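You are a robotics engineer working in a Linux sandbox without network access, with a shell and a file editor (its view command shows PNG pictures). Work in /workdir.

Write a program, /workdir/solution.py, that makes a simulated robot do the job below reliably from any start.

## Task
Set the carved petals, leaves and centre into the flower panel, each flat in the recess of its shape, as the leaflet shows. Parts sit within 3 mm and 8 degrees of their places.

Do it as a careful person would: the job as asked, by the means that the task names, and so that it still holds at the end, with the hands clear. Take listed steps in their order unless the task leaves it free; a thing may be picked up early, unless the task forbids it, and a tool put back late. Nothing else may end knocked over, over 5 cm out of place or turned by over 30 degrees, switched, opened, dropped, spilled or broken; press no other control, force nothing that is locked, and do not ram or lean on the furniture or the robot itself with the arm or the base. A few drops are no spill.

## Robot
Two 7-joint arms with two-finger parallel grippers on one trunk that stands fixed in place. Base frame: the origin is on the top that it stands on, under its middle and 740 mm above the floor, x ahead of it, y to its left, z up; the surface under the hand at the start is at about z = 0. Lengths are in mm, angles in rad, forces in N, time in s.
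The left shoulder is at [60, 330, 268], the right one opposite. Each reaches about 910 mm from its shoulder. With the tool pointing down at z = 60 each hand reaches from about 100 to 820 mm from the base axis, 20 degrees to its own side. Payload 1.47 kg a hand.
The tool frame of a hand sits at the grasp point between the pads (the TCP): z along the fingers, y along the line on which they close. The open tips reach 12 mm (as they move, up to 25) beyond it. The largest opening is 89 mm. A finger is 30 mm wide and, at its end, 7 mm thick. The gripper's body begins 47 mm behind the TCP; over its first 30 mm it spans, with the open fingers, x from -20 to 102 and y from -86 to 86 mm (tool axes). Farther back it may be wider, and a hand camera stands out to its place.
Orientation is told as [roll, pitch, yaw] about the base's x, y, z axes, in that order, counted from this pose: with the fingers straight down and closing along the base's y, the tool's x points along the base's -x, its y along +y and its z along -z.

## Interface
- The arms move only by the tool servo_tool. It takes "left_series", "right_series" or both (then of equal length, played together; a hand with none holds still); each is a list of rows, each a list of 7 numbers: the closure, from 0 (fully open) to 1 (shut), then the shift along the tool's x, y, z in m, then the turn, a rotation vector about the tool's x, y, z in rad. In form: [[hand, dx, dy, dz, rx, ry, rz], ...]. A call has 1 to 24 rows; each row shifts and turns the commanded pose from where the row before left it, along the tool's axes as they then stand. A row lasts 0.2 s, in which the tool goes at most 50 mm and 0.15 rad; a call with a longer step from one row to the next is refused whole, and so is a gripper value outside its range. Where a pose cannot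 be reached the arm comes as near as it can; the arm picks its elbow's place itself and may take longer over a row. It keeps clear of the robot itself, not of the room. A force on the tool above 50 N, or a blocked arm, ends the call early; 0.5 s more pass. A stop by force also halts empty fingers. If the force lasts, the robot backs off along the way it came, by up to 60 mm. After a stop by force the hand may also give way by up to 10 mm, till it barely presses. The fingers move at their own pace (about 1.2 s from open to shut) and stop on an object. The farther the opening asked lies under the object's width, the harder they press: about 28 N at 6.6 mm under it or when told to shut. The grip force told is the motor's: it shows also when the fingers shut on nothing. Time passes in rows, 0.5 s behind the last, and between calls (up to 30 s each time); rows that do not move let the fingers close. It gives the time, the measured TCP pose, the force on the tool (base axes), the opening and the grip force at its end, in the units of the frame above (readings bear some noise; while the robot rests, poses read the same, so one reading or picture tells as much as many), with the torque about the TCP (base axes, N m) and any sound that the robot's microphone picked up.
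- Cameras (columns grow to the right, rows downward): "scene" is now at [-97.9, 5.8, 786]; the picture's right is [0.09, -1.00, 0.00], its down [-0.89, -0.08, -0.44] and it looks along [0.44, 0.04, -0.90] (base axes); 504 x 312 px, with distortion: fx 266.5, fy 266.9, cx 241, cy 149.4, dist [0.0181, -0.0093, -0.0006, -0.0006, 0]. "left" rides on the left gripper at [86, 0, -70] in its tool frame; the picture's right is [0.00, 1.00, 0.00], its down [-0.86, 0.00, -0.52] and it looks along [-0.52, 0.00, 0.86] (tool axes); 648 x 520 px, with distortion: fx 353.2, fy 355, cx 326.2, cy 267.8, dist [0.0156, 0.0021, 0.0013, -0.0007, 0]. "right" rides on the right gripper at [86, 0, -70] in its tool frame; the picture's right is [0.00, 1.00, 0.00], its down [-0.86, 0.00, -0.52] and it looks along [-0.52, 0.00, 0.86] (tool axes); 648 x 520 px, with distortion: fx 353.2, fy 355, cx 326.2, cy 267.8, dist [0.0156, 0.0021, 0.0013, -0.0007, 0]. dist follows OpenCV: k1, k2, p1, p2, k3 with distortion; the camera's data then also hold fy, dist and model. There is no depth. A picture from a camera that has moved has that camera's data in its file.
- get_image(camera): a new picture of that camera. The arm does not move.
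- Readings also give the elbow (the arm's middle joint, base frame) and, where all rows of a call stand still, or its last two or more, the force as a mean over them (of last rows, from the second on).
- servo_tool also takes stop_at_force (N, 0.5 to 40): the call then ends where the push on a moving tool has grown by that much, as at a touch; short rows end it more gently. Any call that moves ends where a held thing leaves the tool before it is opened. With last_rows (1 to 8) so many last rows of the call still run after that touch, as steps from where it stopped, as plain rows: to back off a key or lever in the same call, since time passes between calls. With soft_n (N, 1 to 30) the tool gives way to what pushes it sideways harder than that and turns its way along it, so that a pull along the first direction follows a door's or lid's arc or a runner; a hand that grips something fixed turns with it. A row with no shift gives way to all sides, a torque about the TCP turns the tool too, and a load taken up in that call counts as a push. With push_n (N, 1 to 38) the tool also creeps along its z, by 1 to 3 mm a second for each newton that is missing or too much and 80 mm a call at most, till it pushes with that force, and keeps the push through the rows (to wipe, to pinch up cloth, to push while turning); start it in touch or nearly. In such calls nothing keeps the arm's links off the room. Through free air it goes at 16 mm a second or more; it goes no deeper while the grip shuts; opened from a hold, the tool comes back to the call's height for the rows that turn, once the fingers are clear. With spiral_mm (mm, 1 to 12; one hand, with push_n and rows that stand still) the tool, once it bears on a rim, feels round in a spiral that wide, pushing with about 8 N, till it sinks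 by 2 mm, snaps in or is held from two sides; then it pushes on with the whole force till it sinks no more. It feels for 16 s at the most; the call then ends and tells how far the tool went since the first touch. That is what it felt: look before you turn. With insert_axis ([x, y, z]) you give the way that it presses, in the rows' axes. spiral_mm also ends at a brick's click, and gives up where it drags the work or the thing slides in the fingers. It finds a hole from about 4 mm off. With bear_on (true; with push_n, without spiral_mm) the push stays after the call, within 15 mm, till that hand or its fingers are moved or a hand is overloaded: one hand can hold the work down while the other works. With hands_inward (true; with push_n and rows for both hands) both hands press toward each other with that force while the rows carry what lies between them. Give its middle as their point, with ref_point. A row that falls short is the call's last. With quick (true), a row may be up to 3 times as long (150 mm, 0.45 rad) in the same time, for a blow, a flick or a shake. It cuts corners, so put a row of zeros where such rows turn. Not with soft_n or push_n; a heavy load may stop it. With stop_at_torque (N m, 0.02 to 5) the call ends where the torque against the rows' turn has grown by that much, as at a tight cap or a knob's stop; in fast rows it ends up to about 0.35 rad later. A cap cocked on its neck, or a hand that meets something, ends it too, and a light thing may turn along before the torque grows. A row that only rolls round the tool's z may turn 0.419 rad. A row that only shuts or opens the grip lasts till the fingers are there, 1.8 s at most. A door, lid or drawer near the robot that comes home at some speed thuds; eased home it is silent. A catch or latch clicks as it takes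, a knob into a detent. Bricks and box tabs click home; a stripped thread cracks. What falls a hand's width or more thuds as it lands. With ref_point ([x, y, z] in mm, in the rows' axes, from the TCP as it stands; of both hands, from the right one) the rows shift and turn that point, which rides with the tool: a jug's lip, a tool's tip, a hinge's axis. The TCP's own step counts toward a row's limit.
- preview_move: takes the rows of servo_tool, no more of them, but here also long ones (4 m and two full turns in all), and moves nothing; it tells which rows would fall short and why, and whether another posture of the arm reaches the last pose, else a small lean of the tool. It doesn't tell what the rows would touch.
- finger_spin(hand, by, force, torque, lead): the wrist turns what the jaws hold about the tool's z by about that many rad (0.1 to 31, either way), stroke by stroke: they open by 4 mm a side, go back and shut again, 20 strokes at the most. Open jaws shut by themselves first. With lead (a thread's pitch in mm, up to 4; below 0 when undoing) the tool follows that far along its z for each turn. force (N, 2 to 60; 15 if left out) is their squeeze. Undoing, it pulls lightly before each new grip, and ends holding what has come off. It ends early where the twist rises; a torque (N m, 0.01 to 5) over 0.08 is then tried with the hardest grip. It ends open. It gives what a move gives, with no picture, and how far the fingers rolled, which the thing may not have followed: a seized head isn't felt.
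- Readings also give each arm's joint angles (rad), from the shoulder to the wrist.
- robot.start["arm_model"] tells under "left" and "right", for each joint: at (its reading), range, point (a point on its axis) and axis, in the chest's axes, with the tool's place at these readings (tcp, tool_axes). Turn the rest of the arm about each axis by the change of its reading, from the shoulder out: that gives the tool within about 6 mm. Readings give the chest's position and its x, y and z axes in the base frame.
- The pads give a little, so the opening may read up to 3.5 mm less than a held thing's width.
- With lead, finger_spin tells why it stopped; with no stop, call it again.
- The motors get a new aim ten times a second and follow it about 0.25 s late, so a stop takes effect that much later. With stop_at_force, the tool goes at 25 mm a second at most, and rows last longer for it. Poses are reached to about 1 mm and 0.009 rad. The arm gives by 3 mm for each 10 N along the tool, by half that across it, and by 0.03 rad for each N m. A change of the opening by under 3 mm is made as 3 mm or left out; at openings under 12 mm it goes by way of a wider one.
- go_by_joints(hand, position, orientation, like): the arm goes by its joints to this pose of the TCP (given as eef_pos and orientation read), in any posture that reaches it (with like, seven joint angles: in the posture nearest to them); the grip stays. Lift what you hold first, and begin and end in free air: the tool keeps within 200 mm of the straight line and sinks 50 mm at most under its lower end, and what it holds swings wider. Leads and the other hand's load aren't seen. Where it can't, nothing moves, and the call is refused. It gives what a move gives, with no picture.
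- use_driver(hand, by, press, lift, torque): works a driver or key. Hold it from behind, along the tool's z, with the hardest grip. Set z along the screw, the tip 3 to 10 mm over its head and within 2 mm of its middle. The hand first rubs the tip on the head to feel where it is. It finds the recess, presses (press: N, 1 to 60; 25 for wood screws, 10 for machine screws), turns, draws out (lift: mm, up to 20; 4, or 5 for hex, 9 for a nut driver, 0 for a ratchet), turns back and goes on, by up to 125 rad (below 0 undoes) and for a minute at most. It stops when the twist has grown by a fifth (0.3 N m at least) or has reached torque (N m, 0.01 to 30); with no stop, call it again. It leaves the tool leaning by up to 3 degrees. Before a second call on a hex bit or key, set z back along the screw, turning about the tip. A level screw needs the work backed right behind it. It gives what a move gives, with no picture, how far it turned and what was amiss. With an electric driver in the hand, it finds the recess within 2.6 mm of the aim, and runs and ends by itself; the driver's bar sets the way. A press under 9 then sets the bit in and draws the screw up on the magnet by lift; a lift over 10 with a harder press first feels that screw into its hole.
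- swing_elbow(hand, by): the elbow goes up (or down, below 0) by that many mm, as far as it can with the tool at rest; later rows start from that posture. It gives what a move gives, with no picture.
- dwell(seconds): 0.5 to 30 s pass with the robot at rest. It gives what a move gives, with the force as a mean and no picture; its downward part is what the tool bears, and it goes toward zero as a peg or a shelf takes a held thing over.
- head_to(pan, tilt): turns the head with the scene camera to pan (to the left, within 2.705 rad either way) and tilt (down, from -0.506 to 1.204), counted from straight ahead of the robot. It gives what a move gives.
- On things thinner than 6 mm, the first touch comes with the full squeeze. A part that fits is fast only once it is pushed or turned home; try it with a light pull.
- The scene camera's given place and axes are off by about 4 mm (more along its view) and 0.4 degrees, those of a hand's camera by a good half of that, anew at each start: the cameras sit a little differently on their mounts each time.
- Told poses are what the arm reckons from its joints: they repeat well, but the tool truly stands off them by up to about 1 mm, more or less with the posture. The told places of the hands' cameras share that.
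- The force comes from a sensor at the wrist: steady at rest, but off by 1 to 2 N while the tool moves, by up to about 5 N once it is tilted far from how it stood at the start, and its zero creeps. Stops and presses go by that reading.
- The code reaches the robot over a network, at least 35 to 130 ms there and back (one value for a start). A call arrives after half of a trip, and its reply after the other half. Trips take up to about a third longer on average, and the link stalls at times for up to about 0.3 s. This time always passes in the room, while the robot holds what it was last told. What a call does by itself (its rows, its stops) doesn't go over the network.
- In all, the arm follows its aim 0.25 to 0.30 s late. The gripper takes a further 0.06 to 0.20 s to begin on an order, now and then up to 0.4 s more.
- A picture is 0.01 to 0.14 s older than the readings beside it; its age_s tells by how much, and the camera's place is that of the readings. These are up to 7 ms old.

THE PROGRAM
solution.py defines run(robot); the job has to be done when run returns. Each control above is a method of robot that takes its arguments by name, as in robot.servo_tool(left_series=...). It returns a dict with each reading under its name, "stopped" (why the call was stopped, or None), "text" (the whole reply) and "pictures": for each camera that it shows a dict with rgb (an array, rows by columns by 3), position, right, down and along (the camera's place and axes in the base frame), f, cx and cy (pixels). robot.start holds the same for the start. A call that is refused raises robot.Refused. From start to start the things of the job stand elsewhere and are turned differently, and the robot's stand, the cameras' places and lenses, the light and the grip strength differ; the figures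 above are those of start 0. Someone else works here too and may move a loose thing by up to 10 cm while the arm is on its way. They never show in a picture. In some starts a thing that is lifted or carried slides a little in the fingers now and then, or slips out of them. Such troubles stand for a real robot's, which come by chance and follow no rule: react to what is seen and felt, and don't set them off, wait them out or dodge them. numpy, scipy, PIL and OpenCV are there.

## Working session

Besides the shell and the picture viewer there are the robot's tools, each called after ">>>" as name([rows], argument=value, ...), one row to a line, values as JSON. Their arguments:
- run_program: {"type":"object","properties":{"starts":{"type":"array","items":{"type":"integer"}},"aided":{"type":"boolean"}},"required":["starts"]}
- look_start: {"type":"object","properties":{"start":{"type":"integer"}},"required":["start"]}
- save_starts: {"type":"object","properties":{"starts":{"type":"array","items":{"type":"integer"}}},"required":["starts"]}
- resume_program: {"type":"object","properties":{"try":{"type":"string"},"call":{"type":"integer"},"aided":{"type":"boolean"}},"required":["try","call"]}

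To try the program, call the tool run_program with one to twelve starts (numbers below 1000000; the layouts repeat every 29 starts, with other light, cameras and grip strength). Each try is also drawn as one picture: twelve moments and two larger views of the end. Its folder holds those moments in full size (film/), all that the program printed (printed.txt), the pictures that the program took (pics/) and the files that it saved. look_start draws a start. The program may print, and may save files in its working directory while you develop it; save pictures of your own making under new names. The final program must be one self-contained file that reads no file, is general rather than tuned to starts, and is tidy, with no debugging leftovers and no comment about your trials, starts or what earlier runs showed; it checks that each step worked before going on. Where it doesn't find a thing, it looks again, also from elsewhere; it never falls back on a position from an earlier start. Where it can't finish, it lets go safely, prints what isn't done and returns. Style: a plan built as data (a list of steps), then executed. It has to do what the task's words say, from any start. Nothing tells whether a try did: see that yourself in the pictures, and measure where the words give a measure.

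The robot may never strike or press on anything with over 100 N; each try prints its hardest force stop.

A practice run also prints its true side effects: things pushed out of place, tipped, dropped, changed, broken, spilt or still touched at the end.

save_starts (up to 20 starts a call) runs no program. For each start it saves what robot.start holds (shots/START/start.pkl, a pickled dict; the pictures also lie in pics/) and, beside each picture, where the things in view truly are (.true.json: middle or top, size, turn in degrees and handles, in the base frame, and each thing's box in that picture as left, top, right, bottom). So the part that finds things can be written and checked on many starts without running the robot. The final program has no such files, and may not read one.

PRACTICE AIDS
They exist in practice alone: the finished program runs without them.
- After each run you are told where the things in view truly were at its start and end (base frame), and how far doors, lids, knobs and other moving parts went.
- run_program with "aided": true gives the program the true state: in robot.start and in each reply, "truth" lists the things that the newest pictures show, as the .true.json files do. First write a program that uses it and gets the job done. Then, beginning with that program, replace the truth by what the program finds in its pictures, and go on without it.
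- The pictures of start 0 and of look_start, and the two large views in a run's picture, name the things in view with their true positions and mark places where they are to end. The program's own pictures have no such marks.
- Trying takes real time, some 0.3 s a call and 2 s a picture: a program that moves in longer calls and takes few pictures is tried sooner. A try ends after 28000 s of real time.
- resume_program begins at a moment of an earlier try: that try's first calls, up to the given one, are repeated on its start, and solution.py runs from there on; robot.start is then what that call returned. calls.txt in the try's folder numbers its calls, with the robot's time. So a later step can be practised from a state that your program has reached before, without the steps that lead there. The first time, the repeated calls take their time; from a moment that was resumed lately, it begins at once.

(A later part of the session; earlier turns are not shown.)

```bash
cd /workdir; cat src/c_panel.py src/c_stray.py src/d_room.py src/e_arm.py
```

```text
# ---------------------------------------------------------------- finding the panel

def panel_hulls(panel):
    slab = box((-PANEL_HALF[0], PANEL_HALF[0]), (-PANEL_HALF[1], PANEL_HALF[1]), (0, PANEL_TOP))
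    return [apply(panel, piece) for piece in [slab] + CLAMPS]


def locate_panel(views):
    """The panel's rough pose, from the patch of its colour and size in a top view; None if there is none."""
    cell = 3.0
    grid = np.stack(np.meshgrid(np.arange(0, 800, cell), np.arange(-800, 800, cell), [PANEL_TOP], indexing="ij"), -1)
    grid = grid[:, :, 0]
    votes = np.zeros(grid.shape[:2])
    for view in views:
        unlike = view.unlike(PANEL_WOOD, MAT, TABLE, PALE)
        wooden = np.where(unlike[0] < np.minimum(unlike[1:].min(0), 0.3), 1.0, -1.0)
        votes += view.pick(wooden * ~view.fingers(12), view.project(grid), 0)
    solid = grown(grown(ndimage.binary_fill_holes(votes > 0), -8), 8)
    best, least = None, 30.0
    for blob in blobs(solid, 3000):
        corners = cv2.boxPoints(cv2.minAreaRect(grid[blob][:, :2].astype(np.float32)))
        short, long = sorted([corners[1] - corners[0], corners[2] - corners[1]], key=np.linalg.norm)
        misfit = abs(np.linalg.norm([short, long], axis=1) - 2 * PANEL_HALF).max()
        if misfit < least:
            best, least = upright(*corners.mean(0), 0, np.arctan(-long[0] / long[1])), misfit
    return best


def recess_edges(view, panel, recesses, hidden, reach):
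    """Where a view shows the borders of the recesses' pale floors.

    Gives points in the panel's frame, the normals there, the pixels found and their weights.
    """
    rims = np.concatenate([apply(recess.pose, at_height(recess.shape.outline, 0)) for recess in recesses])
    normals = np.concatenate([at_height(outward(recess.shape.outline), 0) @ recess.pose[:3, :3].T
                              for recess in recesses])
    rims += RECESS_PLAY * normals
    wall_in_sight = ((apply(panel, rims) - view.eye) * (normals @ panel[:3, :3].T)).sum(1) > 0
    rims[:, 2] = np.where(wall_in_sight, RECESS_FLOOR, PANEL_TOP)
    pixels = view.project(apply(panel, rims))
    along = unit(view.project(apply(panel, rims + 0.1 * np.cross(UP, normals))) - pixels)
    normals = np.c_[-along[:, 1], along[:, 0]]
    offsets, clear, colours = edge_offsets(view, pixels, normals, reach)
    paler = colours[:, 0] < PANEL_WOOD[0] - 0.1
    return rims, normals, pixels + normals * offsets[:, None], clear * paler * ~view.pick(hidden, pixels, True)


def fit_panel(views, guess):
    """Fits the panel's pose and the cameras' mounts to the empty recesses.

    Gives the pose and the share of the borders in sight that agree with it.
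    """
    cameras = list(dict.fromkeys(view.camera for view in views))
    hidden = [view.fingers(12) for view in views]
    leeway = np.r_[10, 10, 0.05, np.tile([4, 4, 4, 0.008, 0.008, 0.008], len(cameras)), np.full(3 * len(views), 0.1)]

    def placed(x):
        for camera, step in zip(cameras, x[3:3 + 6 * len(cameras)].reshape(-1, 6)):
            camera.mount = nudged(camera.told_mount, step)
        return nudged(guess, [x[0], x[1], 0, 0, 0, x[2]])

    def misses(x):
        panel, sways = placed(x), x[-3 * len(views):].reshape(-1, 3)
        return np.concatenate([((view.project(apply(panel, rims) + sway) - found) * normals).sum(1)
                               for view, sway, (rims, normals, found, _) in zip(views, sways, edges)])

    x = np.zeros(len(leeway))
    for reach in (8, 6, 4, 3, 2, 2):
        panel, sways = placed(x), x[-3 * len(views):].reshape(-1, 3)
        edges = [recess_edges(view, shift(*sway) @ panel, RECESSES, mask, reach)
                 for view, sway, mask in zip(views, sways, hidden)]
        weights = np.concatenate([edge[-1] for edge in edges])
        x = settle(misses, 0.1 * weights, x, leeway, 0.3 * reach)
    agreement = np.mean(abs(misses(x))[weights > 0.2] < 0.7) if (weights > 0.2).sum() > 300 else 0.0
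    return placed(x), agreement


# ---------------------------------------------------------------- finding a part that may lie in any attitude

TUMBLED = np.array([8, 8, 8, 0.5, 0.5, 0.5])
ATTITUDES = np.array([turn(2, heading * np.pi / 6) @ turn(1, tilt * np.pi / 6) @ turn(2, spin * np.pi / 6)
                      for tilt, heading, spin in product(range(7), range(12), range(12)) if tilt % 6 or not spin])

# A view, its hidden pixels, and for each pixel how much it looks like the part, from -1 to 1.
Clue = namedtuple("Clue", "view hidden likeness")


def clue_in(view, shape, panel, known):
    """What a view tells about a part that is none of the known ones (given by their shapes and poses)."""
    slab, *clamps = panel_hulls(panel)
    hollows = [apply(panel @ pose, at_height(kind.outline, PANEL_TOP - RECESS_FLOOR)) for kind, pose in RECESSES]
    taken = {kind: view.covered([apply(pose, kind.points) for other, pose in known if other is kind], 2) for kind in SHAPES}
    hidden = view.fingers(6) | view.covered(clamps, 2) | taken.pop(shape)
    doubtful, beside = np.any(list(taken.values()), 0), ~view.covered([slab], -3)
    # The colours of all else, and where each may show.
    places = {MAT: beside, TABLE: beside, PALE: beside, PANEL_WOOD: view.covered([slab], 2),
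              RECESS_WOOD: view.covered(hollows, 3) & ~grown(doubtful, -3),
              **{kind.colour: mask for kind, mask in taken.items()}}
    own, *others = view.unlike(shape.colour, *places)
    likeness = np.clip((np.where(list(places.values()), others, 0.45).min(0, initial=0.45) - own) / 0.08, -1, 1)
    # A known part may be hiding it, except where it shows in front of that part.
    doubtful &= ~grown(grown(likeness > 0.5, -3), 7)
    return Clue(view, hidden | doubtful, np.where(doubtful, -0.4, likeness) * ~hidden)


def likely_places(clues):
    """The places where the views agree on a patch of the part's colour, with how well they do."""
    grid = np.stack(np.meshgrid(np.arange(0, 760, 4), np.arange(-700, 700, 4), (10, 20, 30, 40), indexing="ij"), -1)
    votes, voters = np.zeros((2, *grid.shape[:3]))
    for view, hidden, likeness in clues:
        pixels = view.project(grid)
        votes += view.pick(np.maximum(likeness, 0), pixels, 0)
        voters += view.pick(~hidden, pixels, False)
    votes /= np.maximum(voters, 2)
    patches = ndimage.gaussian_filter(votes, (1.5, 1.5, 0)) - ndimage.gaussian_filter(votes, (7, 7, 0))
    peaks = (patches == ndimage.maximum_filter(patches, 13)) & (patches > 0.2)
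    return grid[peaks].astype(float), patches[peaks]


def fit_tumbled(clues, shape, place):
    """The pose that best explains the clues at about a place, and how well it does (about 1 at best)."""
    views, hidden, _ = zip(*clues)
    moments = cv2.moments(shape.outline.astype(np.float32))
    # The search moves a frame in the part's centroid.
    foot = shift(-moments["m10"] / moments["m00"], 0, -shape.height / 2)
    steps = np.r_[np.eye(6), -np.eye(6)] * [1, 1, 1, 0.06, 0.06, 0.06]

    def coverage(frame):
        return sum(likeness[view.covered([apply(frame @ foot, shape.points)])].sum() for view, _, likeness in clues)

    def climbed(frame):
        score = coverage(frame)
        for size, step in product((4, 4, 2, 2, 1), steps):
            trial = nudged(frame, size * step)
            score, frame = max((score, frame), (coverage(trial), trial), key=lambda pair: pair[0])
        return frame

    def fitted(frame):
        fit = fit_part(views, shape, climbed(frame) @ foot, TUMBLED, hidden=hidden)
        bodies = [view.covered([apply(fit.pose, shape.points)]) for view in views]
        common = sum((body & (clue.likeness > 0)).sum() for body, clue in zip(bodies, clues))
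        either = sum((body & ~clue.hidden | grown(body, 6) & (clue.likeness > 0)).sum()
                     for body, clue in zip(bodies, clues))
        # From above, a part looks much the same upside down and a little lower; but it has to rest on something.
        unrest = abs(apply(fit.pose, shape.points)[:, 2].min() - [0, RECESS_FLOOR, PANEL_TOP]).min()
        ends = np.mean([right_end(view, shape, fit.pose, mask) for view, mask in zip(views, hidden)])
        quality = (fit.agreement + common / max(either, 1)) / 2 - 0.04 * min(unrest, 3) + 0.12 * ends
        return fit.pose, quality * (fit.seen > 0.3)

    place = climbed(max(shift(*place) @ ATTITUDES[::5], key=coverage))[:3, 3]
    best = max(map(fitted, sorted(shift(*place) @ ATTITUDES, key=coverage)[-16:]), key=lambda fit: fit[1])
    flips = [best[0] @ np.linalg.inv(foot) @ turn(axis, np.pi) for axis in range(3)]
    return max([best, *map(fitted, flips)], key=lambda fit: fit[1])


# ---------------------------------------------------------------- what stands in the way

# Convex bodies are kept as their extents along these directions.
FACETS = np.r_[at_height(disc_outline(2), 0), unit(at_height(disc_outline(2)[::2], 1)), [UP, -UP]]


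class Solid:
    """A convex body, given by points in its own frame."""

    def __init__(self, pose, points):
        self.inverse, self.extents = np.linalg.inv(pose), (points @ FACETS.T).max(0)
        hull = apply(pose, points)
        self.low, self.high = hull.min(0), hull.max(0)

    def lower(self, spare, points, radii):
        """Lowers the room that spheres have to spare to what this body leaves them, if that is little."""
        near = np.arange(len(points))
        for axis in (1, 0, 2):
            values, margins = points[near, axis], radii[near] + 15
            near = near[(values > self.low[axis] - margins) & (values < self.high[axis] + margins)]
        if len(near):
            own = (apply(self.inverse, points[near]) @ FACETS.T - self.extents).max(-1)
            spare[near] = np.minimum(spare[near], own - radii[near])


# The robot's upright parts, as (x, y, radius, height).
MAST = (0.0, 0.0, 50.0, 900.0)


def base_posts(shoulder):
    x, y, z = shoulder
    return [(x, y, 64.0, 14.0), (x, y, 50.0, 150.0), (x, y, 55.0, z + 40)]


def ground_pixels(view, known):
    """The pixels that show the bare mat or table, or one of the known low things."""
    mat, table, pale, *wood = view.unlike(MAT, TABLE, PALE, *[shape.colour for shape in SHAPES])
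    bare = (np.minimum(mat, table) < np.minimum(pale, np.min(wood, 0))) & ((mat < 0.25) | (table < 0.2))
    ground = cv2.blur((bare | view.covered(known, 3)).astype(np.float32), (5, 5)) > 0.45
    ground = ~np.any([np.zeros_like(ground)] + blobs(grown(grown(~ground, -4), 4), 300), 0)
    return np.any([np.zeros_like(ground)] + blobs(ground, 2500), 0)


class Room:
    """The space that unknown things may fill: whatever no camera has looked through."""

    CORNER, CELL, COUNT = np.array([-120.0, -900.0, 4.0]), np.array([5.0, 5.0, 8.0]), (192, 361, 35)

    def __init__(self, views, known, posts):
        post_hulls = [np.r_[at_height(disc_outline(2 * radius + 16) + [x, y], 0),
                            at_height(disc_outline(2 * radius + 16) + [x, y], min(height, 300))]
                      for x, y, radius, height in posts]
        shown = []
        for view in views:
            facing = [hull for hull in post_hulls if ((hull - view.eye) @ view.pose[:3, 2]).min() > 10]
            blind = view.fingers(12) | view.covered(facing)
            shown.append(np.where(blind, 0, np.where(ground_pixels(view, known), 1, 2)).astype(np.uint8))
        floor = np.moveaxis(np.indices(self.COUNT[:2]), 0, -1).reshape(-1, 2) * self.CELL[:2] + self.CORNER[:2]
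        self.filled = np.zeros(self.COUNT, bool)
        below = np.zeros(self.COUNT[:2], bool)
        for level in range(self.COUNT[2]):
            points = at_height(floor, self.CORNER[2] + level * self.CELL[2])
            sights = np.array([view.pick(image, view.project(points), 0) for view, image in zip(views, shown)])
            free, covered = ((sights == code).any(0).reshape(below.shape) for code in (1, 2))
            filled = grown(grown(~free & (covered | below), -1), 1)
            if level == 0:
                # Things overhang only where their footprint has a notch, as a folded card does.
                footprint = grown(grown(filled, 20), -20) | filled
            below = filled & footprint & (grown(below, 1) | (level == 0))
            self.filled[..., level] = below
        self.distance = ndimage.distance_transform_edt(
            np.pad(~self.filled, ((0, 0), (0, 0), (0, 14)), constant_values=True), self.CELL).astype(np.float32)

    def free_around(self, points):
        """How far points are from the unknown things."""
        cells = np.moveaxis((points - self.CORNER) / self.CELL, -1, 0)
        return ndimage.map_coordinates(self.distance, cells, order=1, mode="nearest") - 4

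    def spare(self, points, radii, posts, solids):
        """How far spheres stay from the table, the robot's trunk, the unknown things and the given solids."""
        radii = np.broadcast_to(radii, points.shape[:-1])
        distances = np.minimum(self.free_around(points), points[..., 2])
        for x, y, radius, height in posts:
            beside = np.sqrt((points[..., 0] - x) ** 2 + (points[..., 1] - y) ** 2) - radius
            distances = np.minimum(distances, np.maximum(beside, points[..., 2] - height))
        spare = distances - radii
        low = points[..., 2] - radii < max(solid.high[2] for solid in solids) + 15
        points, radii, least = points[low], radii[low], spare[low]
        for solid in solids:
            solid.lower(least, points, radii)
        spare[low] = least
        return spare


# ---------------------------------------------------------------- the arms

DOWN = np.diag([-1.0, 1.0, -1.0, 1.0])
UPPER_ARM, FOREARM, FOREARM_BEND = 297.7, 351.2, 0.2225
WRIST_BACK, WRIST_ASIDE = 247.0, 76.0
REACH = (140.0, 625.0)
EASY_TWIST, MOST_TWIST = 2.4, 2.85
PARKED_JOINTS = [-0.6, -0.15, 0.0, 1.8, 0.0, 1.5, 0.0]


def hand_spheres():
    """Spheres round the gripper, the camera and the wrist, in the tool's frame.

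    Gives their places, how these shift with the pads and with the fingertips, and radii that include a margin.
    """
    pieces = [(box(np.linspace(-15, 15, 7), (0, 7), (0, -4, -10, -17)), 1, 1, 1.0),
              (box((-15, 0, 15), (0, 13), (-21,)), 1, 1, 1.5),
              (box((-15, 0, 15), (0, 13), (-30, -42)), 1, 1, 2.5),
              (box((-18, 18), (24,), (-44,)), 1, 1, 5.0),
              (box((-20, 20), (42,), (-52, -80)), 1, 0, 6.0),
              (box((60, 102), (0, 45), (-52, -85)), 0, 0, 6.0),
              (box((0,), (18,), (-95,)), 0, 0, 46.0),
              (box((0,), (0,), (-135, -175, -215, -250)), 0, 0, 54.0)]
    spheres = [(point * [1, side, 1], [0, side * pad, 0], [0, 0, tip], radius)
               for points, pad, tip, radius in pieces for point in points for side in (1, -1)]
    return [np.array(column) for column in zip(*spheres)]


HAND, WITH_PAD, WITH_TIP, HAND_RADII = hand_spheres()


def hand_points(poses, openings):
    """The middles of the hand's spheres at each pose."""
    openings = np.reshape(openings, (-1, 1, 1))
    return apply(poses, HAND + openings / 2 * WITH_PAD + fingertip(openings) * WITH_TIP)


def split_turn(pose):
    """The tool's yaw, and its lean from straight down as a rotation vector in the yawed frame."""
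    rotation = Rotation.from_matrix((pose @ DOWN)[:3, :3])
    yaw = 2 * np.arctan2(*rotation.as_quat()[2:])
    return yaw, (Rotation.from_rotvec(-yaw * UP) * rotation).as_rotvec()


def line(start, end, pace=10.0):
    """Poses along the straight way from start to end, both included."""
    step = difference(start, end)
    count = int(np.ceil(max(np.linalg.norm(step[:3]), 200 * np.linalg.norm(step[3:])) / pace)) + 1
    return np.array([nudged(start, step * share) for share in np.linspace(0, 1, max(count, 2))])


def paced(path, stride):
    """The poses that successive rows reach along a path, starting and ending gently."""
    steps = np.array([difference(a, b) for a, b in zip(path, path[1:])])
    rows = np.maximum(np.linalg.norm(steps[:, :3], axis=1) / stride, np.linalg.norm(steps[:, 3:], axis=1) / 0.135)
    run = np.r_[0, np.cumsum(rows + 1e-9)]
    shares = np.ones(int(np.ceil(run[-1] + 1)) if run[-1] > 0.5 else 1)
    shares[[0, -1]] = 0.5
    marks = np.interp(np.cumsum(shares) / shares.sum() * run[-1], run, np.arange(len(run)))
    index = np.minimum(marks.astype(int), len(steps) - 1)
    return [nudged(path[i], steps[i] * (mark - i)) for i, mark in zip(index, marks)]


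class Arm:
    """One arm: its readings, what it can reach, and its moves."""

    def __init__(self, robot, side):
        self.robot, self.side = robot, side
        self.model = robot.start["arm_model"][side]
        self.shoulder = np.add(self.model["point"][1], robot.start["chest position"])
        self.take(robot.start)
        self.asked = self.opening
        picture = robot.start["pictures"].get(side) or robot.get_image(camera=side)["pictures"][side]
        self.camera = Camera(np.linalg.inv(self.pose) @ camera_pose(picture))

    def take(self, reading):
        self.reading, self.opening = reading, reading[self.side + "_gripper_width"]
        self.joints = reading[self.side + "_joint angles"]
        pose = shift(*reading[self.side + "_eef_pos"])
        pose[:3, :3] = Rotation.from_euler("xyz", reading[self.side + "_orientation"]).as_matrix()
        self.pose = pose @ DOWN

    @property
    def twist(self):
        """The last joint's angle about the tool's z."""
        return self.joints[6] * np.sign(np.dot(self.model["axis"][6], self.model["tool_axes"][2]))

    @property
    def holding(self):
        """Whether something keeps the fingers from closing as far as they are told to."""
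        return self.opening > self.asked + 5

    @property
    def askew(self):
        """Whether the arm has wandered from the posture that its moves are planned for."""
        ease, _, _, elbow = self.posture(self.pose[None])
        return ease[0] < -1 or abs(self.joints[2]) > 1.2 or np.linalg.norm(elbow - self.reading[self.side + "_elbow"]) > 45

    def yaw_for(self, point, twist):
        """About the yaw at which the last joint stands at that angle, with the tool at a point."""
        return np.arctan2(*(point - self.shoulder)[1::-1]) + np.pi - twist

    def posture(self, poses):
        """With the elbow up: the poses' ease, the last joint's angle, the wrist and the elbow.

        The ease is over 0 within easy reach, and over -1 where the arm still gets there.
        """
        along = poses[:, :3, 2]
        head = poses[:, :3, 3] - WRIST_BACK * along - self.shoulder
        aside = unit(head * [1, 1, 0])
        for _ in range(8):
            wrist = head - WRIST_ASIDE * aside
            span, ahead = np.linalg.norm(wrist, axis=1), unit(wrist * [1, 1, 0])
            corner = np.arccos(np.clip((span ** 2 + FOREARM ** 2 - UPPER_ARM ** 2) / (2 * span * FOREARM), -1, 1))
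            slope = (np.arcsin(wrist[:, 2] / span) - corner)[:, None]
            forearm = ahead * np.cos(slope - FOREARM_BEND) + UP * np.sin(slope - FOREARM_BEND)
            bend = (forearm * along).sum(1)
            aside = unit(forearm - bend[:, None] * along)
        elbow = wrist - FOREARM * (ahead * np.cos(slope) + UP * np.sin(slope))
        twist = np.arctan2((np.cross(aside, poses[:, :3, 0]) * along).sum(1), (aside * poses[:, :3, 0]).sum(1))
        ease = np.min([(span - REACH[0]) / 10, (REACH[1] - span) / 10, (0.95 - abs(bend)) / 0.015,
                       (MOST_TWIST - abs(twist)) / 0.1, ((aside * ahead).sum(1) + 0.2) / 0.05,
                       (ahead[:, 0] + 0.75) / 0.03, (np.hypot(wrist[:, 0], wrist[:, 1]) - 90) / 5,
                       3 - np.linalg.norm(head - WRIST_ASIDE * aside - wrist, axis=1)], 0)
        return ease, twist, wrist + self.shoulder, elbow + self.shoulder

    def room_from_columns(self, poses):
        """How much farther the hand stays from both arms' columns than the robot is sure to allow."""
        columns = self.shoulder[:2] * [[1, 1], [1, -1]]
        points = apply(poses, box((0,), (0,), (-38, -115)))[..., :2]
        return (np.linalg.norm(points[:, :, None] - columns, axis=-1) - [[130, 130], [100, 170]]).min((1, 2))

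    def sweep(self, start, end, bulge=0.0, haste=0.0, erect=False):
        """Poses from start to end that turn the tool the way round that the last joint allows.

        The way bulges to its left by so many mm. With haste (from -1 to 1) the tool turns late or
        early. If erect, it points straight down on the middle of the way.
        """
        (yaw0, lean0), (yaw1, lean1) = split_turn(start), split_turn(end)
        twists = self.posture(np.array([start, end]))[1]
        rough0, rough1 = self.yaw_for(start[:3, 3], twists[0]), self.yaw_for(end[:3, 3], twists[1])
        yawing = rough1 + wrap(yaw1 - rough1) - rough0 - wrap(yaw0 - rough0)
        leaning = np.linalg.norm([lean0, lean1]) * 2.5 if erect else np.linalg.norm(lean1 - lean0)
        way = end[:3, 3] - start[:3, 3]
        size = max(np.linalg.norm(way) + abs(bulge), 150 * abs(yawing), 200 * leaning)
        shares = np.linspace(0, 1, int(size * (1 + abs(haste) / 2) / 12) + 2)[:, None]
        hump = 4 * shares * (1 - shares)
        places = start[:3, 3] + shares * way + hump * bulge * unit(np.cross(UP, way))
        turned = shares + haste * hump / 4
        leans = (lean0 + turned * (lean1 - lean0)) * (1 - erect * hump)
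        poses = upright(*places.T, yaw0 + yawing * turned[:, 0])
        poses[:, :3, :3] = poses[:, :3, :3] @ Rotation.from_rotvec(leans).as_matrix()
        return poses @ DOWN

    def rows(self, poses):
        closure = float(np.clip(1 - self.asked / FULL_OPENING, 0, 1))
        steps = [difference(np.eye(4), np.linalg.inv(a) @ b) for a, b in zip([self.pose, *poses], poses)]
        return [[closure, *map(float, step[:3] / 1000), *map(float, step[3:])] for step in steps]

    def would_reach(self, legs):
        """Asks the robot whether the arm can follow these legs from where it is."""
        spare_rows = (24 - len(legs)) / sum(len(leg) for leg in legs)
        poses = [leg[round(i)] for leg in legs
                 for i in np.linspace(0, len(leg) - 1, 2 + int(spare_rows * len(leg)))[1:]]
        try:
            return "fall short" not in self.robot.preview_move(**{self.side + "_series": self.rows(poses)})["text"]
        except self.robot.Refused:
            return False

    def play(self, poses, **options):
        """Moves through the poses, one row each; gives the reason if the move was stopped."""
        while len(poses):
            poses = [*line(self.pose, poses[0], 25)[1:], *poses[1:]]
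            batch, poses = poses[:24], poses[24:]
            try:
                self.take(self.robot.servo_tool(**{self.side + "_series": self.rows(batch)}, **options))
            except self.robot.Refused as refusal:
                raise Trouble(f"a move of the {self.side} hand was refused: {refusal}") from refusal
            stopped = self.reading["stopped"]
            if stopped and "left the tool" in stopped:
                raise Trouble(f"a part slipped out of the {self.side} hand")
            if "out of reach" in self.reading["text"]:
                raise Trouble(f"a pose was out of the {self.side} hand's reach")
            if stopped:
                return stopped
        return None

    def follow(self, legs, stride=45.0):
        """Moves freely along the legs and makes sure that the tool arrives."""
        stopped = self.play([pose for leg in legs for pose in paced(leg, stride)])
        if stopped:
            raise Trouble(f"the {self.side} hand {stopped}")
        miss = difference(legs[-1][-1], self.pose)
        if np.linalg.norm(miss[:3]) > 12 or np.linalg.norm(miss[3:]) > 0.08:
            raise Trouble(f"the {self.side} hand did not arrive")

    def follow_any(self, routes, stride=45.0):
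        """Follows the first of the routes that is in reach; tells whether there was one."""
        legs = next(filter(self.would_reach, routes), None)
        if legs:
            self.follow(legs, stride)
        return bool(legs)

    def go(self, pose, stride=25.0):
        self.follow([line(self.pose, pose)], stride)

    def lift(self, height):
        self.go(shift(z=height) @ self.pose)

    def feel(self, start, end, force):
        """Moves slowly from start to end, or till the tool meets that force; tells whether it was stopped."""
        return bool(self.play(line(start, end, 4.0), stop_at_force=force))

    def push_down(self, force, step=np.eye(4), **options):
        """Presses straight down with that force, on the spot or while making a step."""
        self.play(line(self.pose, step @ self.pose, 5.0), push_n=force,
                  insert_axis=[float(c) for c in -self.pose[2, :3]], **options)

    def set_opening(self, opening):
        self.asked = opening
        self.play([self.pose])

    def straighten(self, pose):
        """Goes by the joints to a pose in free air, in the posture that the arm's moves are planned for."""
        angles = Rotation.from_matrix((pose @ DOWN)[:3, :3]).as_euler("xyz")
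        try:
            self.take(self.robot.go_by_joints(hand=self.side, position=pose[:3, 3].tolist(),
                                              orientation=angles.tolist(), like=PARKED_JOINTS))
        except self.robot.Refused:
            self.take(self.robot.swing_elbow(hand=self.side, by=100))

    def look(self):
        return View(self.robot.get_image(camera=self.side)["pictures"][self.side], self.camera, self.opening)

    def looking(self, eye, yaw, slant=0.0):
        """The tool pose that puts the camera at a point, looking down, or slanted back over the fingers."""
        level = upright(*eye.T, yaw) @ turn(1, -slant) @ rigid([[0, 1, 0], [1, 0, 0], -UP], (0, 0, 0))
        return level @ np.linalg.inv(self.camera.mount)
```

```bash
cd /workdir; cat src/f_plan.py
```

```text
# ---------------------------------------------------------------- choosing grips and ways

HOVER, LIFT, CARRY = 65.0, 30.0, 42.0
WIDE, NARROW = 18.0, 7.0
BULGES = (0, 60, -60, 130, -130, 210, -210)
# In degrees; above 0 the camera rises, below 0 it sinks toward the table.
LEANS = (0, 10, -10, 20, -20, 30, -28, -35, 43, 55)
# Leans and sideways rolls for putting a part down.
RESTING = [(lean, 0) for lean in LEANS]
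RIGHTING = RESTING + [(65, 0), (0, 40), (0, -40)]
ALONGS = (0, 5, -5, 9, -9, 13, -13)
GRIP_HEIGHTS = {ROUND: (8.5, 11.0), LONG: (8.0, 9.5), SHORT: (8.0, 9.5), LEAF: (8.0, 9.5), CENTRE: (23.0,)}
NO_LOAD = np.zeros((0, 3))

# Grips as arrays: the tool's pose in the part's frame, the part's width between the pads, and a cost.
Grips = namedtuple("Grips", "poses widths costs")
# The opening is that with which the hand comes. Without a recess, the target is a place on the table;
# without a width, the part is dragged there.
Move = namedtuple("Move", "arm part grip width opening target recess")


@dataclass(eq=False)
class Part:
    shape: Shape
    pose: np.ndarray
    shifted: bool = False

    @property
    def middle(self):
        return apply(self.pose, self.shape.middle)[0]

    @property
    def toppled(self):
        """Whether it lies otherwise than upright on the table."""
        return tilt_of(self.pose) > 0.01 or self.pose[2, 3] > 0.01

    @property
    def sunk(self):
        """How far it has to be lifted straight up, in case it lies in a recess."""
        return (PANEL_TOP - RECESS_FLOOR) * (self.middle[2] > PANEL_TOP)

    def load(self, grips):
        """Its points in the tool's frame; it may be touching something, so it is taken a little smaller."""
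        return apply(np.linalg.inv(grips), 0.88 * self.shape.points[::3] + 0.12 * self.shape.middle)


def solid_of(shape, pose):
    return Solid(pose, shape.points * [1, 1, 1 + 1 / shape.height])


def backed(poses, distance):
    """Tool poses drawn back along the fingers."""
    return poses @ shift(z=-distance)


def raised(poses, height):
    return shift(z=height) @ poses


def some(grips, chosen):
    return Grips(*(column[chosen] for column in grips))


def grips_on(points, stances, costs, most_skew, give):
    """Grips on a convex body in each stance, for level closing directions all round, the cheapest first.

    A stance is a pose of the fingers' ends, seen from the middle between both contacts. The pads
    sink in by the give. The skew is the angle between the closing direction and the line through the contacts.
    """
    found = []
    for closing in turn(2, np.arange(24) * np.pi / 12):
        own = points @ closing[:3, :3]
        near, far = (own[side * own[:, 1] > (side * own[:, 1]).max() - give].mean(0) for side in (1, -1))
        width = np.ptp(own[:, 1])
        skew = np.arctan(np.linalg.norm((near - far)[::2]) / width)
        if skew < most_skew and width < FULL_OPENING - WIDE:
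            poses = closing @ shift(*(near + far) / 2) @ backed(stances, fingertip(width))
            # A long part squirts out from between the pads unless its tips are met squarely.
            firm = (width < 45) | (skew < 0.15) & (tilt_of(stances @ DOWN) < 0.55)
            found.append(some(Grips(poses, np.full(len(costs), width), costs + 3 * skew + 0.06 * width), firm))
    grips = Grips(*map(np.concatenate, zip(*found)))
    return some(grips, np.argsort(grips.costs, kind="stable"))


def seating_grips(shape):
    """Grips on an upright part's wall that keep it true and stay above the panel.

    They differ in the closing direction, the lean about it, the place along the fingers' ends and the height.
    """
    choices = box(np.radians(LEANS), ALONGS, GRIP_HEIGHTS[shape])
    leans, alongs, heights = choices[abs(choices[:, 1] + 5 * np.sign(choices[:, 0])) <= 10].T
    costs = 1.5 * abs(leans) + (alongs / 12) ** 2 * np.cos(2 * leans) + 0.25 * (heights - heights.min())
    stances = shift(z=heights) @ turn(1, leans) @ DOWN @ shift(-alongs)
    return grips_on(at_height(shape.outline, 0), stances, costs, 0.25, 0.15)


def shifting_grips(part):
    """Grips that will do for moving a part, however it lies."""
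    leans, alongs, depths = box(np.radians(LEANS), ALONGS, (7, 4, 1, -2, -5)).T
    costs = 1.5 * abs(leans) + (alongs / 12) ** 2 + 0.15 * abs(depths - 4)
    stances = turn(1, leans) @ DOWN @ shift(-alongs, 0, depths)
    grips = grips_on(apply(part.pose, part.shape.points), stances, costs, 0.75, 1.0)
    grips = grips._replace(poses=np.linalg.inv(part.pose) @ grips.poses)
    x, y, z = np.moveaxis(apply(np.linalg.inv(grips.poses), part.shape.points), -1, 0)
    between_pads = (abs(x) < FINGER_HALF_WIDTH - 1) & (z < fingertip(grips.widths)[:, None] - 2)
    return some(grips, np.ptp(y * between_pads, axis=1) > grips.widths - 0.7)


def rests_for(shape, grips, stances):
    """For each grip, the most upright pose in which one of the stances puts the part down, and its cost."""
    rests, costs = [], []
    for lean, roll in np.radians(stances):
        poses = turn(1, lean) @ turn(0, roll) @ DOWN @ np.linalg.inv(grips.poses)
        x, y, _ = apply(poses, shape.middle)[:, 0].T
        rests.append(shift(-x, -y, -(poses[:, 2, :3] @ shape.points.T).min(1) - poses[:, 2, 3]) @ poses)
        clear = (hand_points(rests[-1] @ grips.poses, grips.widths + WIDE)[..., 2] > HAND_RADII).all(1)
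        # Once let go, the part falls on its foot, its side or its top.
        falls = np.digitize(tilt_of(poses), (0.95, 2.0))
        costs.append(np.where(clear, 3 * tilt_of(poses) + 2 * falls + 1.5 * np.hypot(lean, roll), np.inf))
    return np.array(rests)[np.argmin(costs, 0), np.arange(len(grips.costs))], np.min(costs, 0)


def cheapest_first(grips, options_with):
    """The moves from options_with(grips), a list of costs and moves; dearer grips are weighed only when needed."""
    waiting, first, count = [], 0, 60
    while first < len(grips.costs):
        waiting = sorted(waiting + options_with(some(grips, slice(first, first + count))), key=lambda option: option[0])
        first, count = first + count, 2 * count
        while waiting and (first >= len(grips.costs) or waiting[0][0] < grips.costs[first] + 1.2):
            yield waiting.pop(0)[1]


def few_each(moves, count):
    """The first few moves of each arm with each part."""
    tries = Counter()
    for move in moves:
        tries[move.arm, move.part] += 1
        if tries[move.arm, move.part] <= count:
            yield move


class Planner:
    """Knows where everything is, and finds grips and ways that keep clear of it."""

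    def __init__(self, arms):
        self.arms = arms
        self.panel = self.room = None
        self.loose, self.seated, self.mishaps, self.remembered = [], set(), [], {}
        self.grips = {shape: seating_grips(shape) for shape in SHAPES}

    def avoid(self, arm, pose):
        """Makes poses like this one dearer from now on."""
        self.mishaps.append((arm, pose))
        self.remembered.clear()

    def seat(self, recess):
        return self.panel @ RECESSES[recess].pose

    def vacant(self, shape):
        return [i for i, recess in enumerate(RECESSES) if recess.shape is shape and i not in self.seated]

    def recess_under(self, shape, pose):
        """The vacant recess in which a part in that pose lies about as it should, if there is one."""
        for i in self.vacant(shape):
            miss = difference(self.seat(i), pose)
            if np.linalg.norm(miss[:3]) < 5 and tilt_of(pose) < 0.3 and (shape is CENTRE or abs(miss[5]) < 0.25):
                return i
        return None

    def missing(self, shape):
        """Whether fewer loose parts of this kind are known than are still needed."""
        return len(self.vacant(shape)) > sum(part.shape is shape for part in self.loose)

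    def standing(self, without=None):
        """Shapes and poses of all parts, loose or set."""
        return ([(part.shape, part.pose) for part in self.loose if part is not without]
                + [(RECESSES[i].shape, self.seat(i)) for i in self.seated])

    def panel_solids(self):
        return [Solid(self.panel, hull) for hull in panel_hulls(np.eye(4))]

    def solids(self, without=None):
        return self.panel_solids() + [solid_of(*part) for part in self.standing(without)]

    def posts(self, arm):
        other = next(other for other in self.arms if other is not arm)
        return [MAST, *base_posts(arm.shoulder), *base_posts(other.shoulder), (*other.shoulder[:2], 70.0, 700.0)]

    def clearance(self, arm, poses, openings, solids, load=NO_LOAD, least_ease=0):
        """The room to spare round the arm at each pose; far below 0 where the pose is out of easy reach.

        The load is a held part's points in the tool's frame.
        """
        ease, _, wrist, elbow = arm.posture(poses)
        easy = ease > least_ease
        spare = np.full(len(poses), -99.0)
        if easy.any():
            hand = hand_points(poses[easy], np.broadcast_to(openings, len(poses))[easy])
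            forearm = wrist[easy, None] + (elbow - wrist)[easy, None] * np.linspace(0, 1, 6)[:, None]
            points = np.concatenate([hand, apply(poses, load)[easy], forearm], 1)
            radii = np.r_[HAND_RADII, np.zeros(load.shape[-2]), np.full(6, 62.0)]
            spare[easy] = self.room.spare(points, radii, self.posts(arm), solids).min(1)
        return np.minimum(spare, 9 + arm.room_from_columns(poses) / 2)

    def standing_cost(self, arm, poses, widths, spread, solids, away=raised, daring=0.0):
        """What it costs to come to each pose and to work the fingers there; infinite where it cannot be.

        Daring is how much of the safety margin may be used up.
        """
        spare = np.full(len(poses), 30.0)
        for distance, extra in ((0, spread), (0, 0), (12, spread), (LIFT, spread), (HOVER, spread)):
            left = np.flatnonzero(spare > 0)
            if len(left):
                spare[left] = np.minimum(spare[left], daring + self.clearance(
                    arm, away(poses[left], distance), widths[left] + extra, solids))
        strain = (arm.posture(poses)[1] / EASY_TWIST) ** 4 + 0.2 * np.maximum(6 - arm.room_from_columns(poses), 0)
        for failed in (pose for other, pose in self.mishaps if other is arm):
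            strain += 3 * ((gap(poses, failed) < 15) & ((poses[:, :3, :3] * failed[:3, :3]).sum((1, 2)) > 2.8))
        return np.where(spare > 0, 1.2 / (1 + np.maximum(spare, 0)) + strain, np.inf)

    def pick_costs(self, arm, part, grips, daring=0.0):
        """For each grip, the cost of taking the part with it and the opening to come with."""
        solids, poses = self.solids(part), part.pose @ grips.poses
        costs = self.standing_cost(arm, poses, grips.widths, WIDE, solids, backed)
        tight = ~np.isfinite(costs)
        costs[tight] = 1 + self.standing_cost(arm, poses[tight], grips.widths[tight], NARROW, solids, backed, daring)
        for distance in (12, LIFT):
            left = np.flatnonzero(np.isfinite(costs))
            lifted = backed(raised(poses[left], part.sunk), distance)
            blocked = self.clearance(arm, lifted, grips.widths[left], solids, part.load(grips.poses[left])) <= -daring
            costs[left[blocked]] = np.inf
        return costs + grips.costs, grips.widths + np.where(tight, NARROW, WIDE)

    def seating_costs(self, arm, target, grips, seated):
        """For each grip, the cost of setting a part into the target pose beside these seated parts."""
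        key = (arm, target.tobytes(), grips.poses.tobytes(), frozenset(seated))
        if key not in self.remembered:
            solids = self.panel_solids() + [solid_of(RECESSES[i].shape, self.seat(i)) for i in seated]
            self.remembered[key] = self.standing_cost(arm, target @ grips.poses, grips.widths, NARROW, solids)
        return self.remembered[key]

    @cached_property
    def keystone(self):
        """The recess that closes the ring of round petals.

        Only a corner of a leaning finger fits between two neighbours, so it is the one where that is easiest.
        """
        grips = self.grips[ROUND]
        grips = some(grips, tilt_of(grips.poses @ DOWN) > 0.7)
        return min(range(8), key=lambda i: min(
            (self.seating_costs(arm, self.seat(i), grips, set(range(8)) - {i}) + grips.costs).min() for arm in self.arms))

    def targets(self, shape):
        """The recesses to be filled next and the part's poses in them; the ring of round petals grows at its ends."""
        vacant = self.vacant(shape)
        if shape is ROUND and len(vacant) > 1:
            vacant = [i for i in vacant if i != self.keystone]
            vacant = [i for i in vacant if {(i + 1) % 8, (i - 1) % 8} & self.seated] or vacant
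        return [(i, self.seat(i) @ turn(2, k * np.pi / 2)) for i in vacant for k in range(4 if shape is CENTRE else 1)]

    def direct_moves(self, parts):
        """Moves that take one of the parts (all of one kind) straight to a recess, the cheapest first."""
        targets = self.targets(parts[0].shape)

        def options_with(grips):
            options = []
            for arm in self.arms:
                places = np.array([self.seating_costs(arm, seat, grips, self.seated) for _, seat in targets])
                usable = np.isfinite(places).any(0)
                fitting, places = some(grips, usable), places[:, usable]
                for part in parts if usable.any() else []:
                    costs, openings = self.pick_costs(arm, part, fitting)
                    totals = costs + places + np.linalg.norm(arm.pose[:3, 3] - part.pose[:3, 3]) / 600
                    for t, g in zip(*np.unravel_index(np.argsort(totals, axis=None)[:4], totals.shape)):
                        options.append((totals[t, g], Move(arm, part, fitting.poses[g], fitting.widths[g],
                                                           openings[g], targets[t][1], targets[t][0])))
            return [option for option in options if np.isfinite(option[0])]

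        return cheapest_first(self.grips[parts[0].shape], options_with)

    def handiest(self, spots, part):
        """Those of the spots on the table that have ample room for a part and for a leaning hand, the best first."""
        solids, ring = self.solids(part), at_height(disc_outline(2)[::2], 0)
        room = np.zeros(len(spots))
        for radius in (0, 20, 35, 50, 65, 80):
            clear = self.room.spare(spots[:, None] + radius * ring, 7, self.posts(self.arms[0]), solids).min(1) > 0
            room = np.where(clear & (room >= radius - 20), radius + 1, room)
        reach = np.min([np.linalg.norm(spots - arm.shoulder, axis=1) for arm in self.arms], 0)
        costs = (np.linalg.norm(spots - self.panel[:3, 3], axis=1) - 5 * room
                 + 2 * np.maximum(400 - reach, 0) + np.maximum(240 - spots[:, 0], 0))
        return spots[[i for i in np.argsort(costs) if room[i] > 35]]

    def free_spots(self, part):
        """Some places to put a part down, well apart from each other."""
        chosen = []
        for spot in self.handiest(box(np.arange(90, 600, 15), np.arange(-480, 481, 15), (10,)), part):
            if len(chosen) < 10 and all(np.linalg.norm(spot - other) > 80 for other in chosen):
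                chosen.append(spot)
        return [shift(x, y) for x, y, _ in chosen]

    def leads_on(self, part, pose):
        """Whether the part could go straight to a recess if it stood in that pose."""
        former, part.pose = part.pose, pose
        onward = next(self.direct_moves([part]), None)
        part.pose = former
        return onward is not None

    def placings(self, move):
        """The move with its target shifted to free spots and turned to suit the arm, and the part's next move."""
        part, points = move.part, apply(move.target, move.part.shape.points)
        rest = shift(*-points.mean(0)[:2], -points[:, 2].min()) @ move.target
        for spot in self.free_spots(part):
            targets = spot @ turn(2, np.arange(12) * np.pi / 6) @ rest
            costs = self.standing_cost(move.arm, targets @ move.grip, np.full(12, move.width), WIDE,
                                       self.solids(part), backed)
            targets = targets[np.argsort(costs)[:np.isfinite(costs).sum()]]
            fitting = (target for target in targets if part.toppled or self.leads_on(part, target))
            yield from (move._replace(target=target) for target in islice(fitting, 1))

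    def shifting_moves(self, part, stances, daring=0.0):
        """Moves that put a part down elsewhere, as upright as can be in these stances, the cheapest first."""
        grips = shifting_grips(part)
        grips = grips._replace(costs=grips.costs + rests_for(part.shape, grips, stances)[1])

        def options_with(grips):
            rests, options = rests_for(part.shape, grips, stances)[0], []
            for arm in self.arms:
                costs, openings = self.pick_costs(arm, part, grips, daring)
                options += [(costs[g], Move(arm, part, grips.poses[g], grips.widths[g], openings[g], rests[g], None))
                            for g in np.argsort(costs)[:3] if np.isfinite(costs[g])]
            return options

        moves = cheapest_first(some(grips, np.argsort(grips.costs)[:np.isfinite(grips.costs).sum()]), options_with)
        return (placed for move in few_each(moves, 6) for placed in islice(self.placings(move), 2))

    def touching_poses(self, arm, shape, pose):
        """Tool poses in which shut fingers touch the top of a part, the best first."""
        points = apply(pose, shape.points)
        summit = points[points[:, 2] > points[:, 2].max() - 1].mean(0)
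        yaws, leans = np.array(list(product(np.arange(12) * np.pi / 6, np.radians(LEANS)))).T
        poses = (upright(*summit, yaw_of(pose) + yaws) @ turn(1, leans) @ DOWN
                 @ shift(FINGER_HALF_WIDTH * np.sign(leans), 0, -fingertip(0)))
        costs = (self.standing_cost(arm, raised(poses, 5), np.zeros(len(poses)), 0, self.solids())
                 + 2 * abs(np.sin(yaws)) + 3 * abs(leans) + 2 * (leans != 0))
        return poses[np.argsort(costs)[:np.isfinite(costs).sum()]]

    def dragging_moves(self, part):
        """Moves that drag a part along the table, with shut fingers on its top, to where it has more room."""
        start = part.middle[:2]
        spots = at_height(start + np.concatenate([disc_outline(2 * way)[::2] for way in (45, 70, 100)]), 10)
        touches = [(arm, pose) for arm in self.arms for pose in self.touching_poses(arm, part.shape, part.pose)[:8]]
        for spot, (arm, pose) in product(self.handiest(spots, part), touches):
            step, grip = shift(*spot[:2] - start), np.linalg.inv(part.pose) @ pose
            if self.clearance(arm, line(pose, step @ pose)[1:], 0, self.solids(part), part.load(grip)).min() > 0:
                yield Move(arm, part, grip, 0.0, 0.0, step @ part.pose, None)

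    def moves(self, shape):
        """The moves worth trying with the loose parts of this kind, the best first; toppled ones go before all."""
        parts = [part for part in self.loose if part.shape is shape]
        for part in (part for part in parts if part.toppled):
            yield from self.shifting_moves(part, RIGHTING)
            yield from self.shifting_moves(part, RESTING[:7])
        ready = [part for part in parts if not part.toppled]
        if ready:
            yield from few_each(self.direct_moves(ready), 5)
        in_the_way = [other for other in self.loose if other.shape is not shape
                      and any(gap(other.pose, part.pose) < 75 for part in parts)]
        for part in ready + in_the_way:
            yield from self.shifting_moves(part, RESTING)
        for daring, part in product((1.0, 2.5), parts):
            yield from self.shifting_moves(part, RESTING, daring)
        for part in parts:
            yield from few_each(self.dragging_moves(part), 8)

    def outlooks(self, arm, point, distance, twist, slant, earlier):
        """Tool poses whose camera has a clear sight of a point from about that side, the best first.

        They do not look from the same direction as the earlier eyes did.
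        """
        choices = product(np.arange(-8, 8) * np.pi / 8, (0.2, 0.6, 0.9), (0, 60, 130), (0, 0.3, -0.3))
        asides, slants, farther, off_middle = np.array(list(choices)).T
        yaws, solids = arm.yaw_for(point, twist + asides), self.solids()
        backs = (turn(2, yaws) @ turn(1, -slants))[:, :3, 2]
        poses = arm.looking(point + (distance + farther)[:, None] * backs, yaws, slants + off_middle)
        sights = point + backs[:, None] * np.linspace(50, distance, 10)[:, None]
        usable = ((self.clearance(arm, poses, FULL_OPENING, solids) > 5)
                  & (self.room.spare(sights, 3, self.posts(arm), solids).min(1) > 0)
                  & (backs @ unit(np.reshape(earlier, (-1, 3)) - point).T < np.cos(0.35)).all(1))
        costs = abs(asides) + 2 * abs(slants - slant) + farther / 70 + 2 * abs(off_middle)
        return poses[usable][np.argsort(costs[usable])]

    def routes(self, arm, start, end, opening, solids, load=NO_LOAD):
        """Lists of legs from one pose to another that keep clear of everything: direct, then by way of the panel."""
        direct = self.way(arm, start, end, opening, solids, load)
        if direct:
            yield direct
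        for height, twist in product((150, 300), (0, -1.5, 1.5)):
            place = self.panel[:3, 3] + [-30, 0, height]
            hub = upright(*place, arm.yaw_for(place, twist)) @ DOWN
            if self.clearance(arm, hub[None], opening, solids, load) > 10:
                onward = self.way(arm, hub, end, opening, solids, load)
                inward = onward and self.way(arm, start, hub, opening, solids, load)
                if inward:
                    yield inward + onward

    def way(self, arm, start, end, opening, solids, load):
        """Legs up, across and down that keep clear of everything, as low as can be; None if there are none."""

        def spare_at(poses):
            return self.clearance(arm, poses, opening, solids, load, least_ease=-1)

        def is_free(poses):
            # Near its ends, a way may have as little room as they have.
            from_ends = np.linalg.norm(poses[:, None, :3, 3] - ends[:, :3, 3], axis=2)
            needed = np.clip((spare_at_ends - 1 + 0.15 * from_ends).min(1), -10, 10)
            return (spare_at(poses) > needed).all() and (abs(np.diff(arm.posture(poses)[1])) < 1).all()

        ends = np.array([start, end])
        spare_at_ends = spare_at(ends)
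        bulges = [bulge for bulge in BULGES if abs(bulge) <= gap(start, end)]
        stances = (False, True) if tilt_of(ends @ DOWN).max() > 0.3 else (False,)
        for level in np.unique(np.minimum(ends[:, 2, 3].min() + [0, 15, 30, 45, 65, 100, 180, 280], 420)):
            a, b = (raised(pose, max(0, level - pose[2, 3])) for pose in ends)
            up, down = line(start, a), line(b, end)
            if not (is_free(up) and is_free(down)):
                continue
            for haste, erect, bulge in product((0, 1, -1), stances, bulges):
                across = arm.sweep(a, b, bulge, haste, erect)
                if is_free(across[::4]) and is_free(across):
                    return [leg for leg in (up, across, down) if leg is across or abs(leg[0] - leg[-1]).max() > 1e-3]
        return None
```

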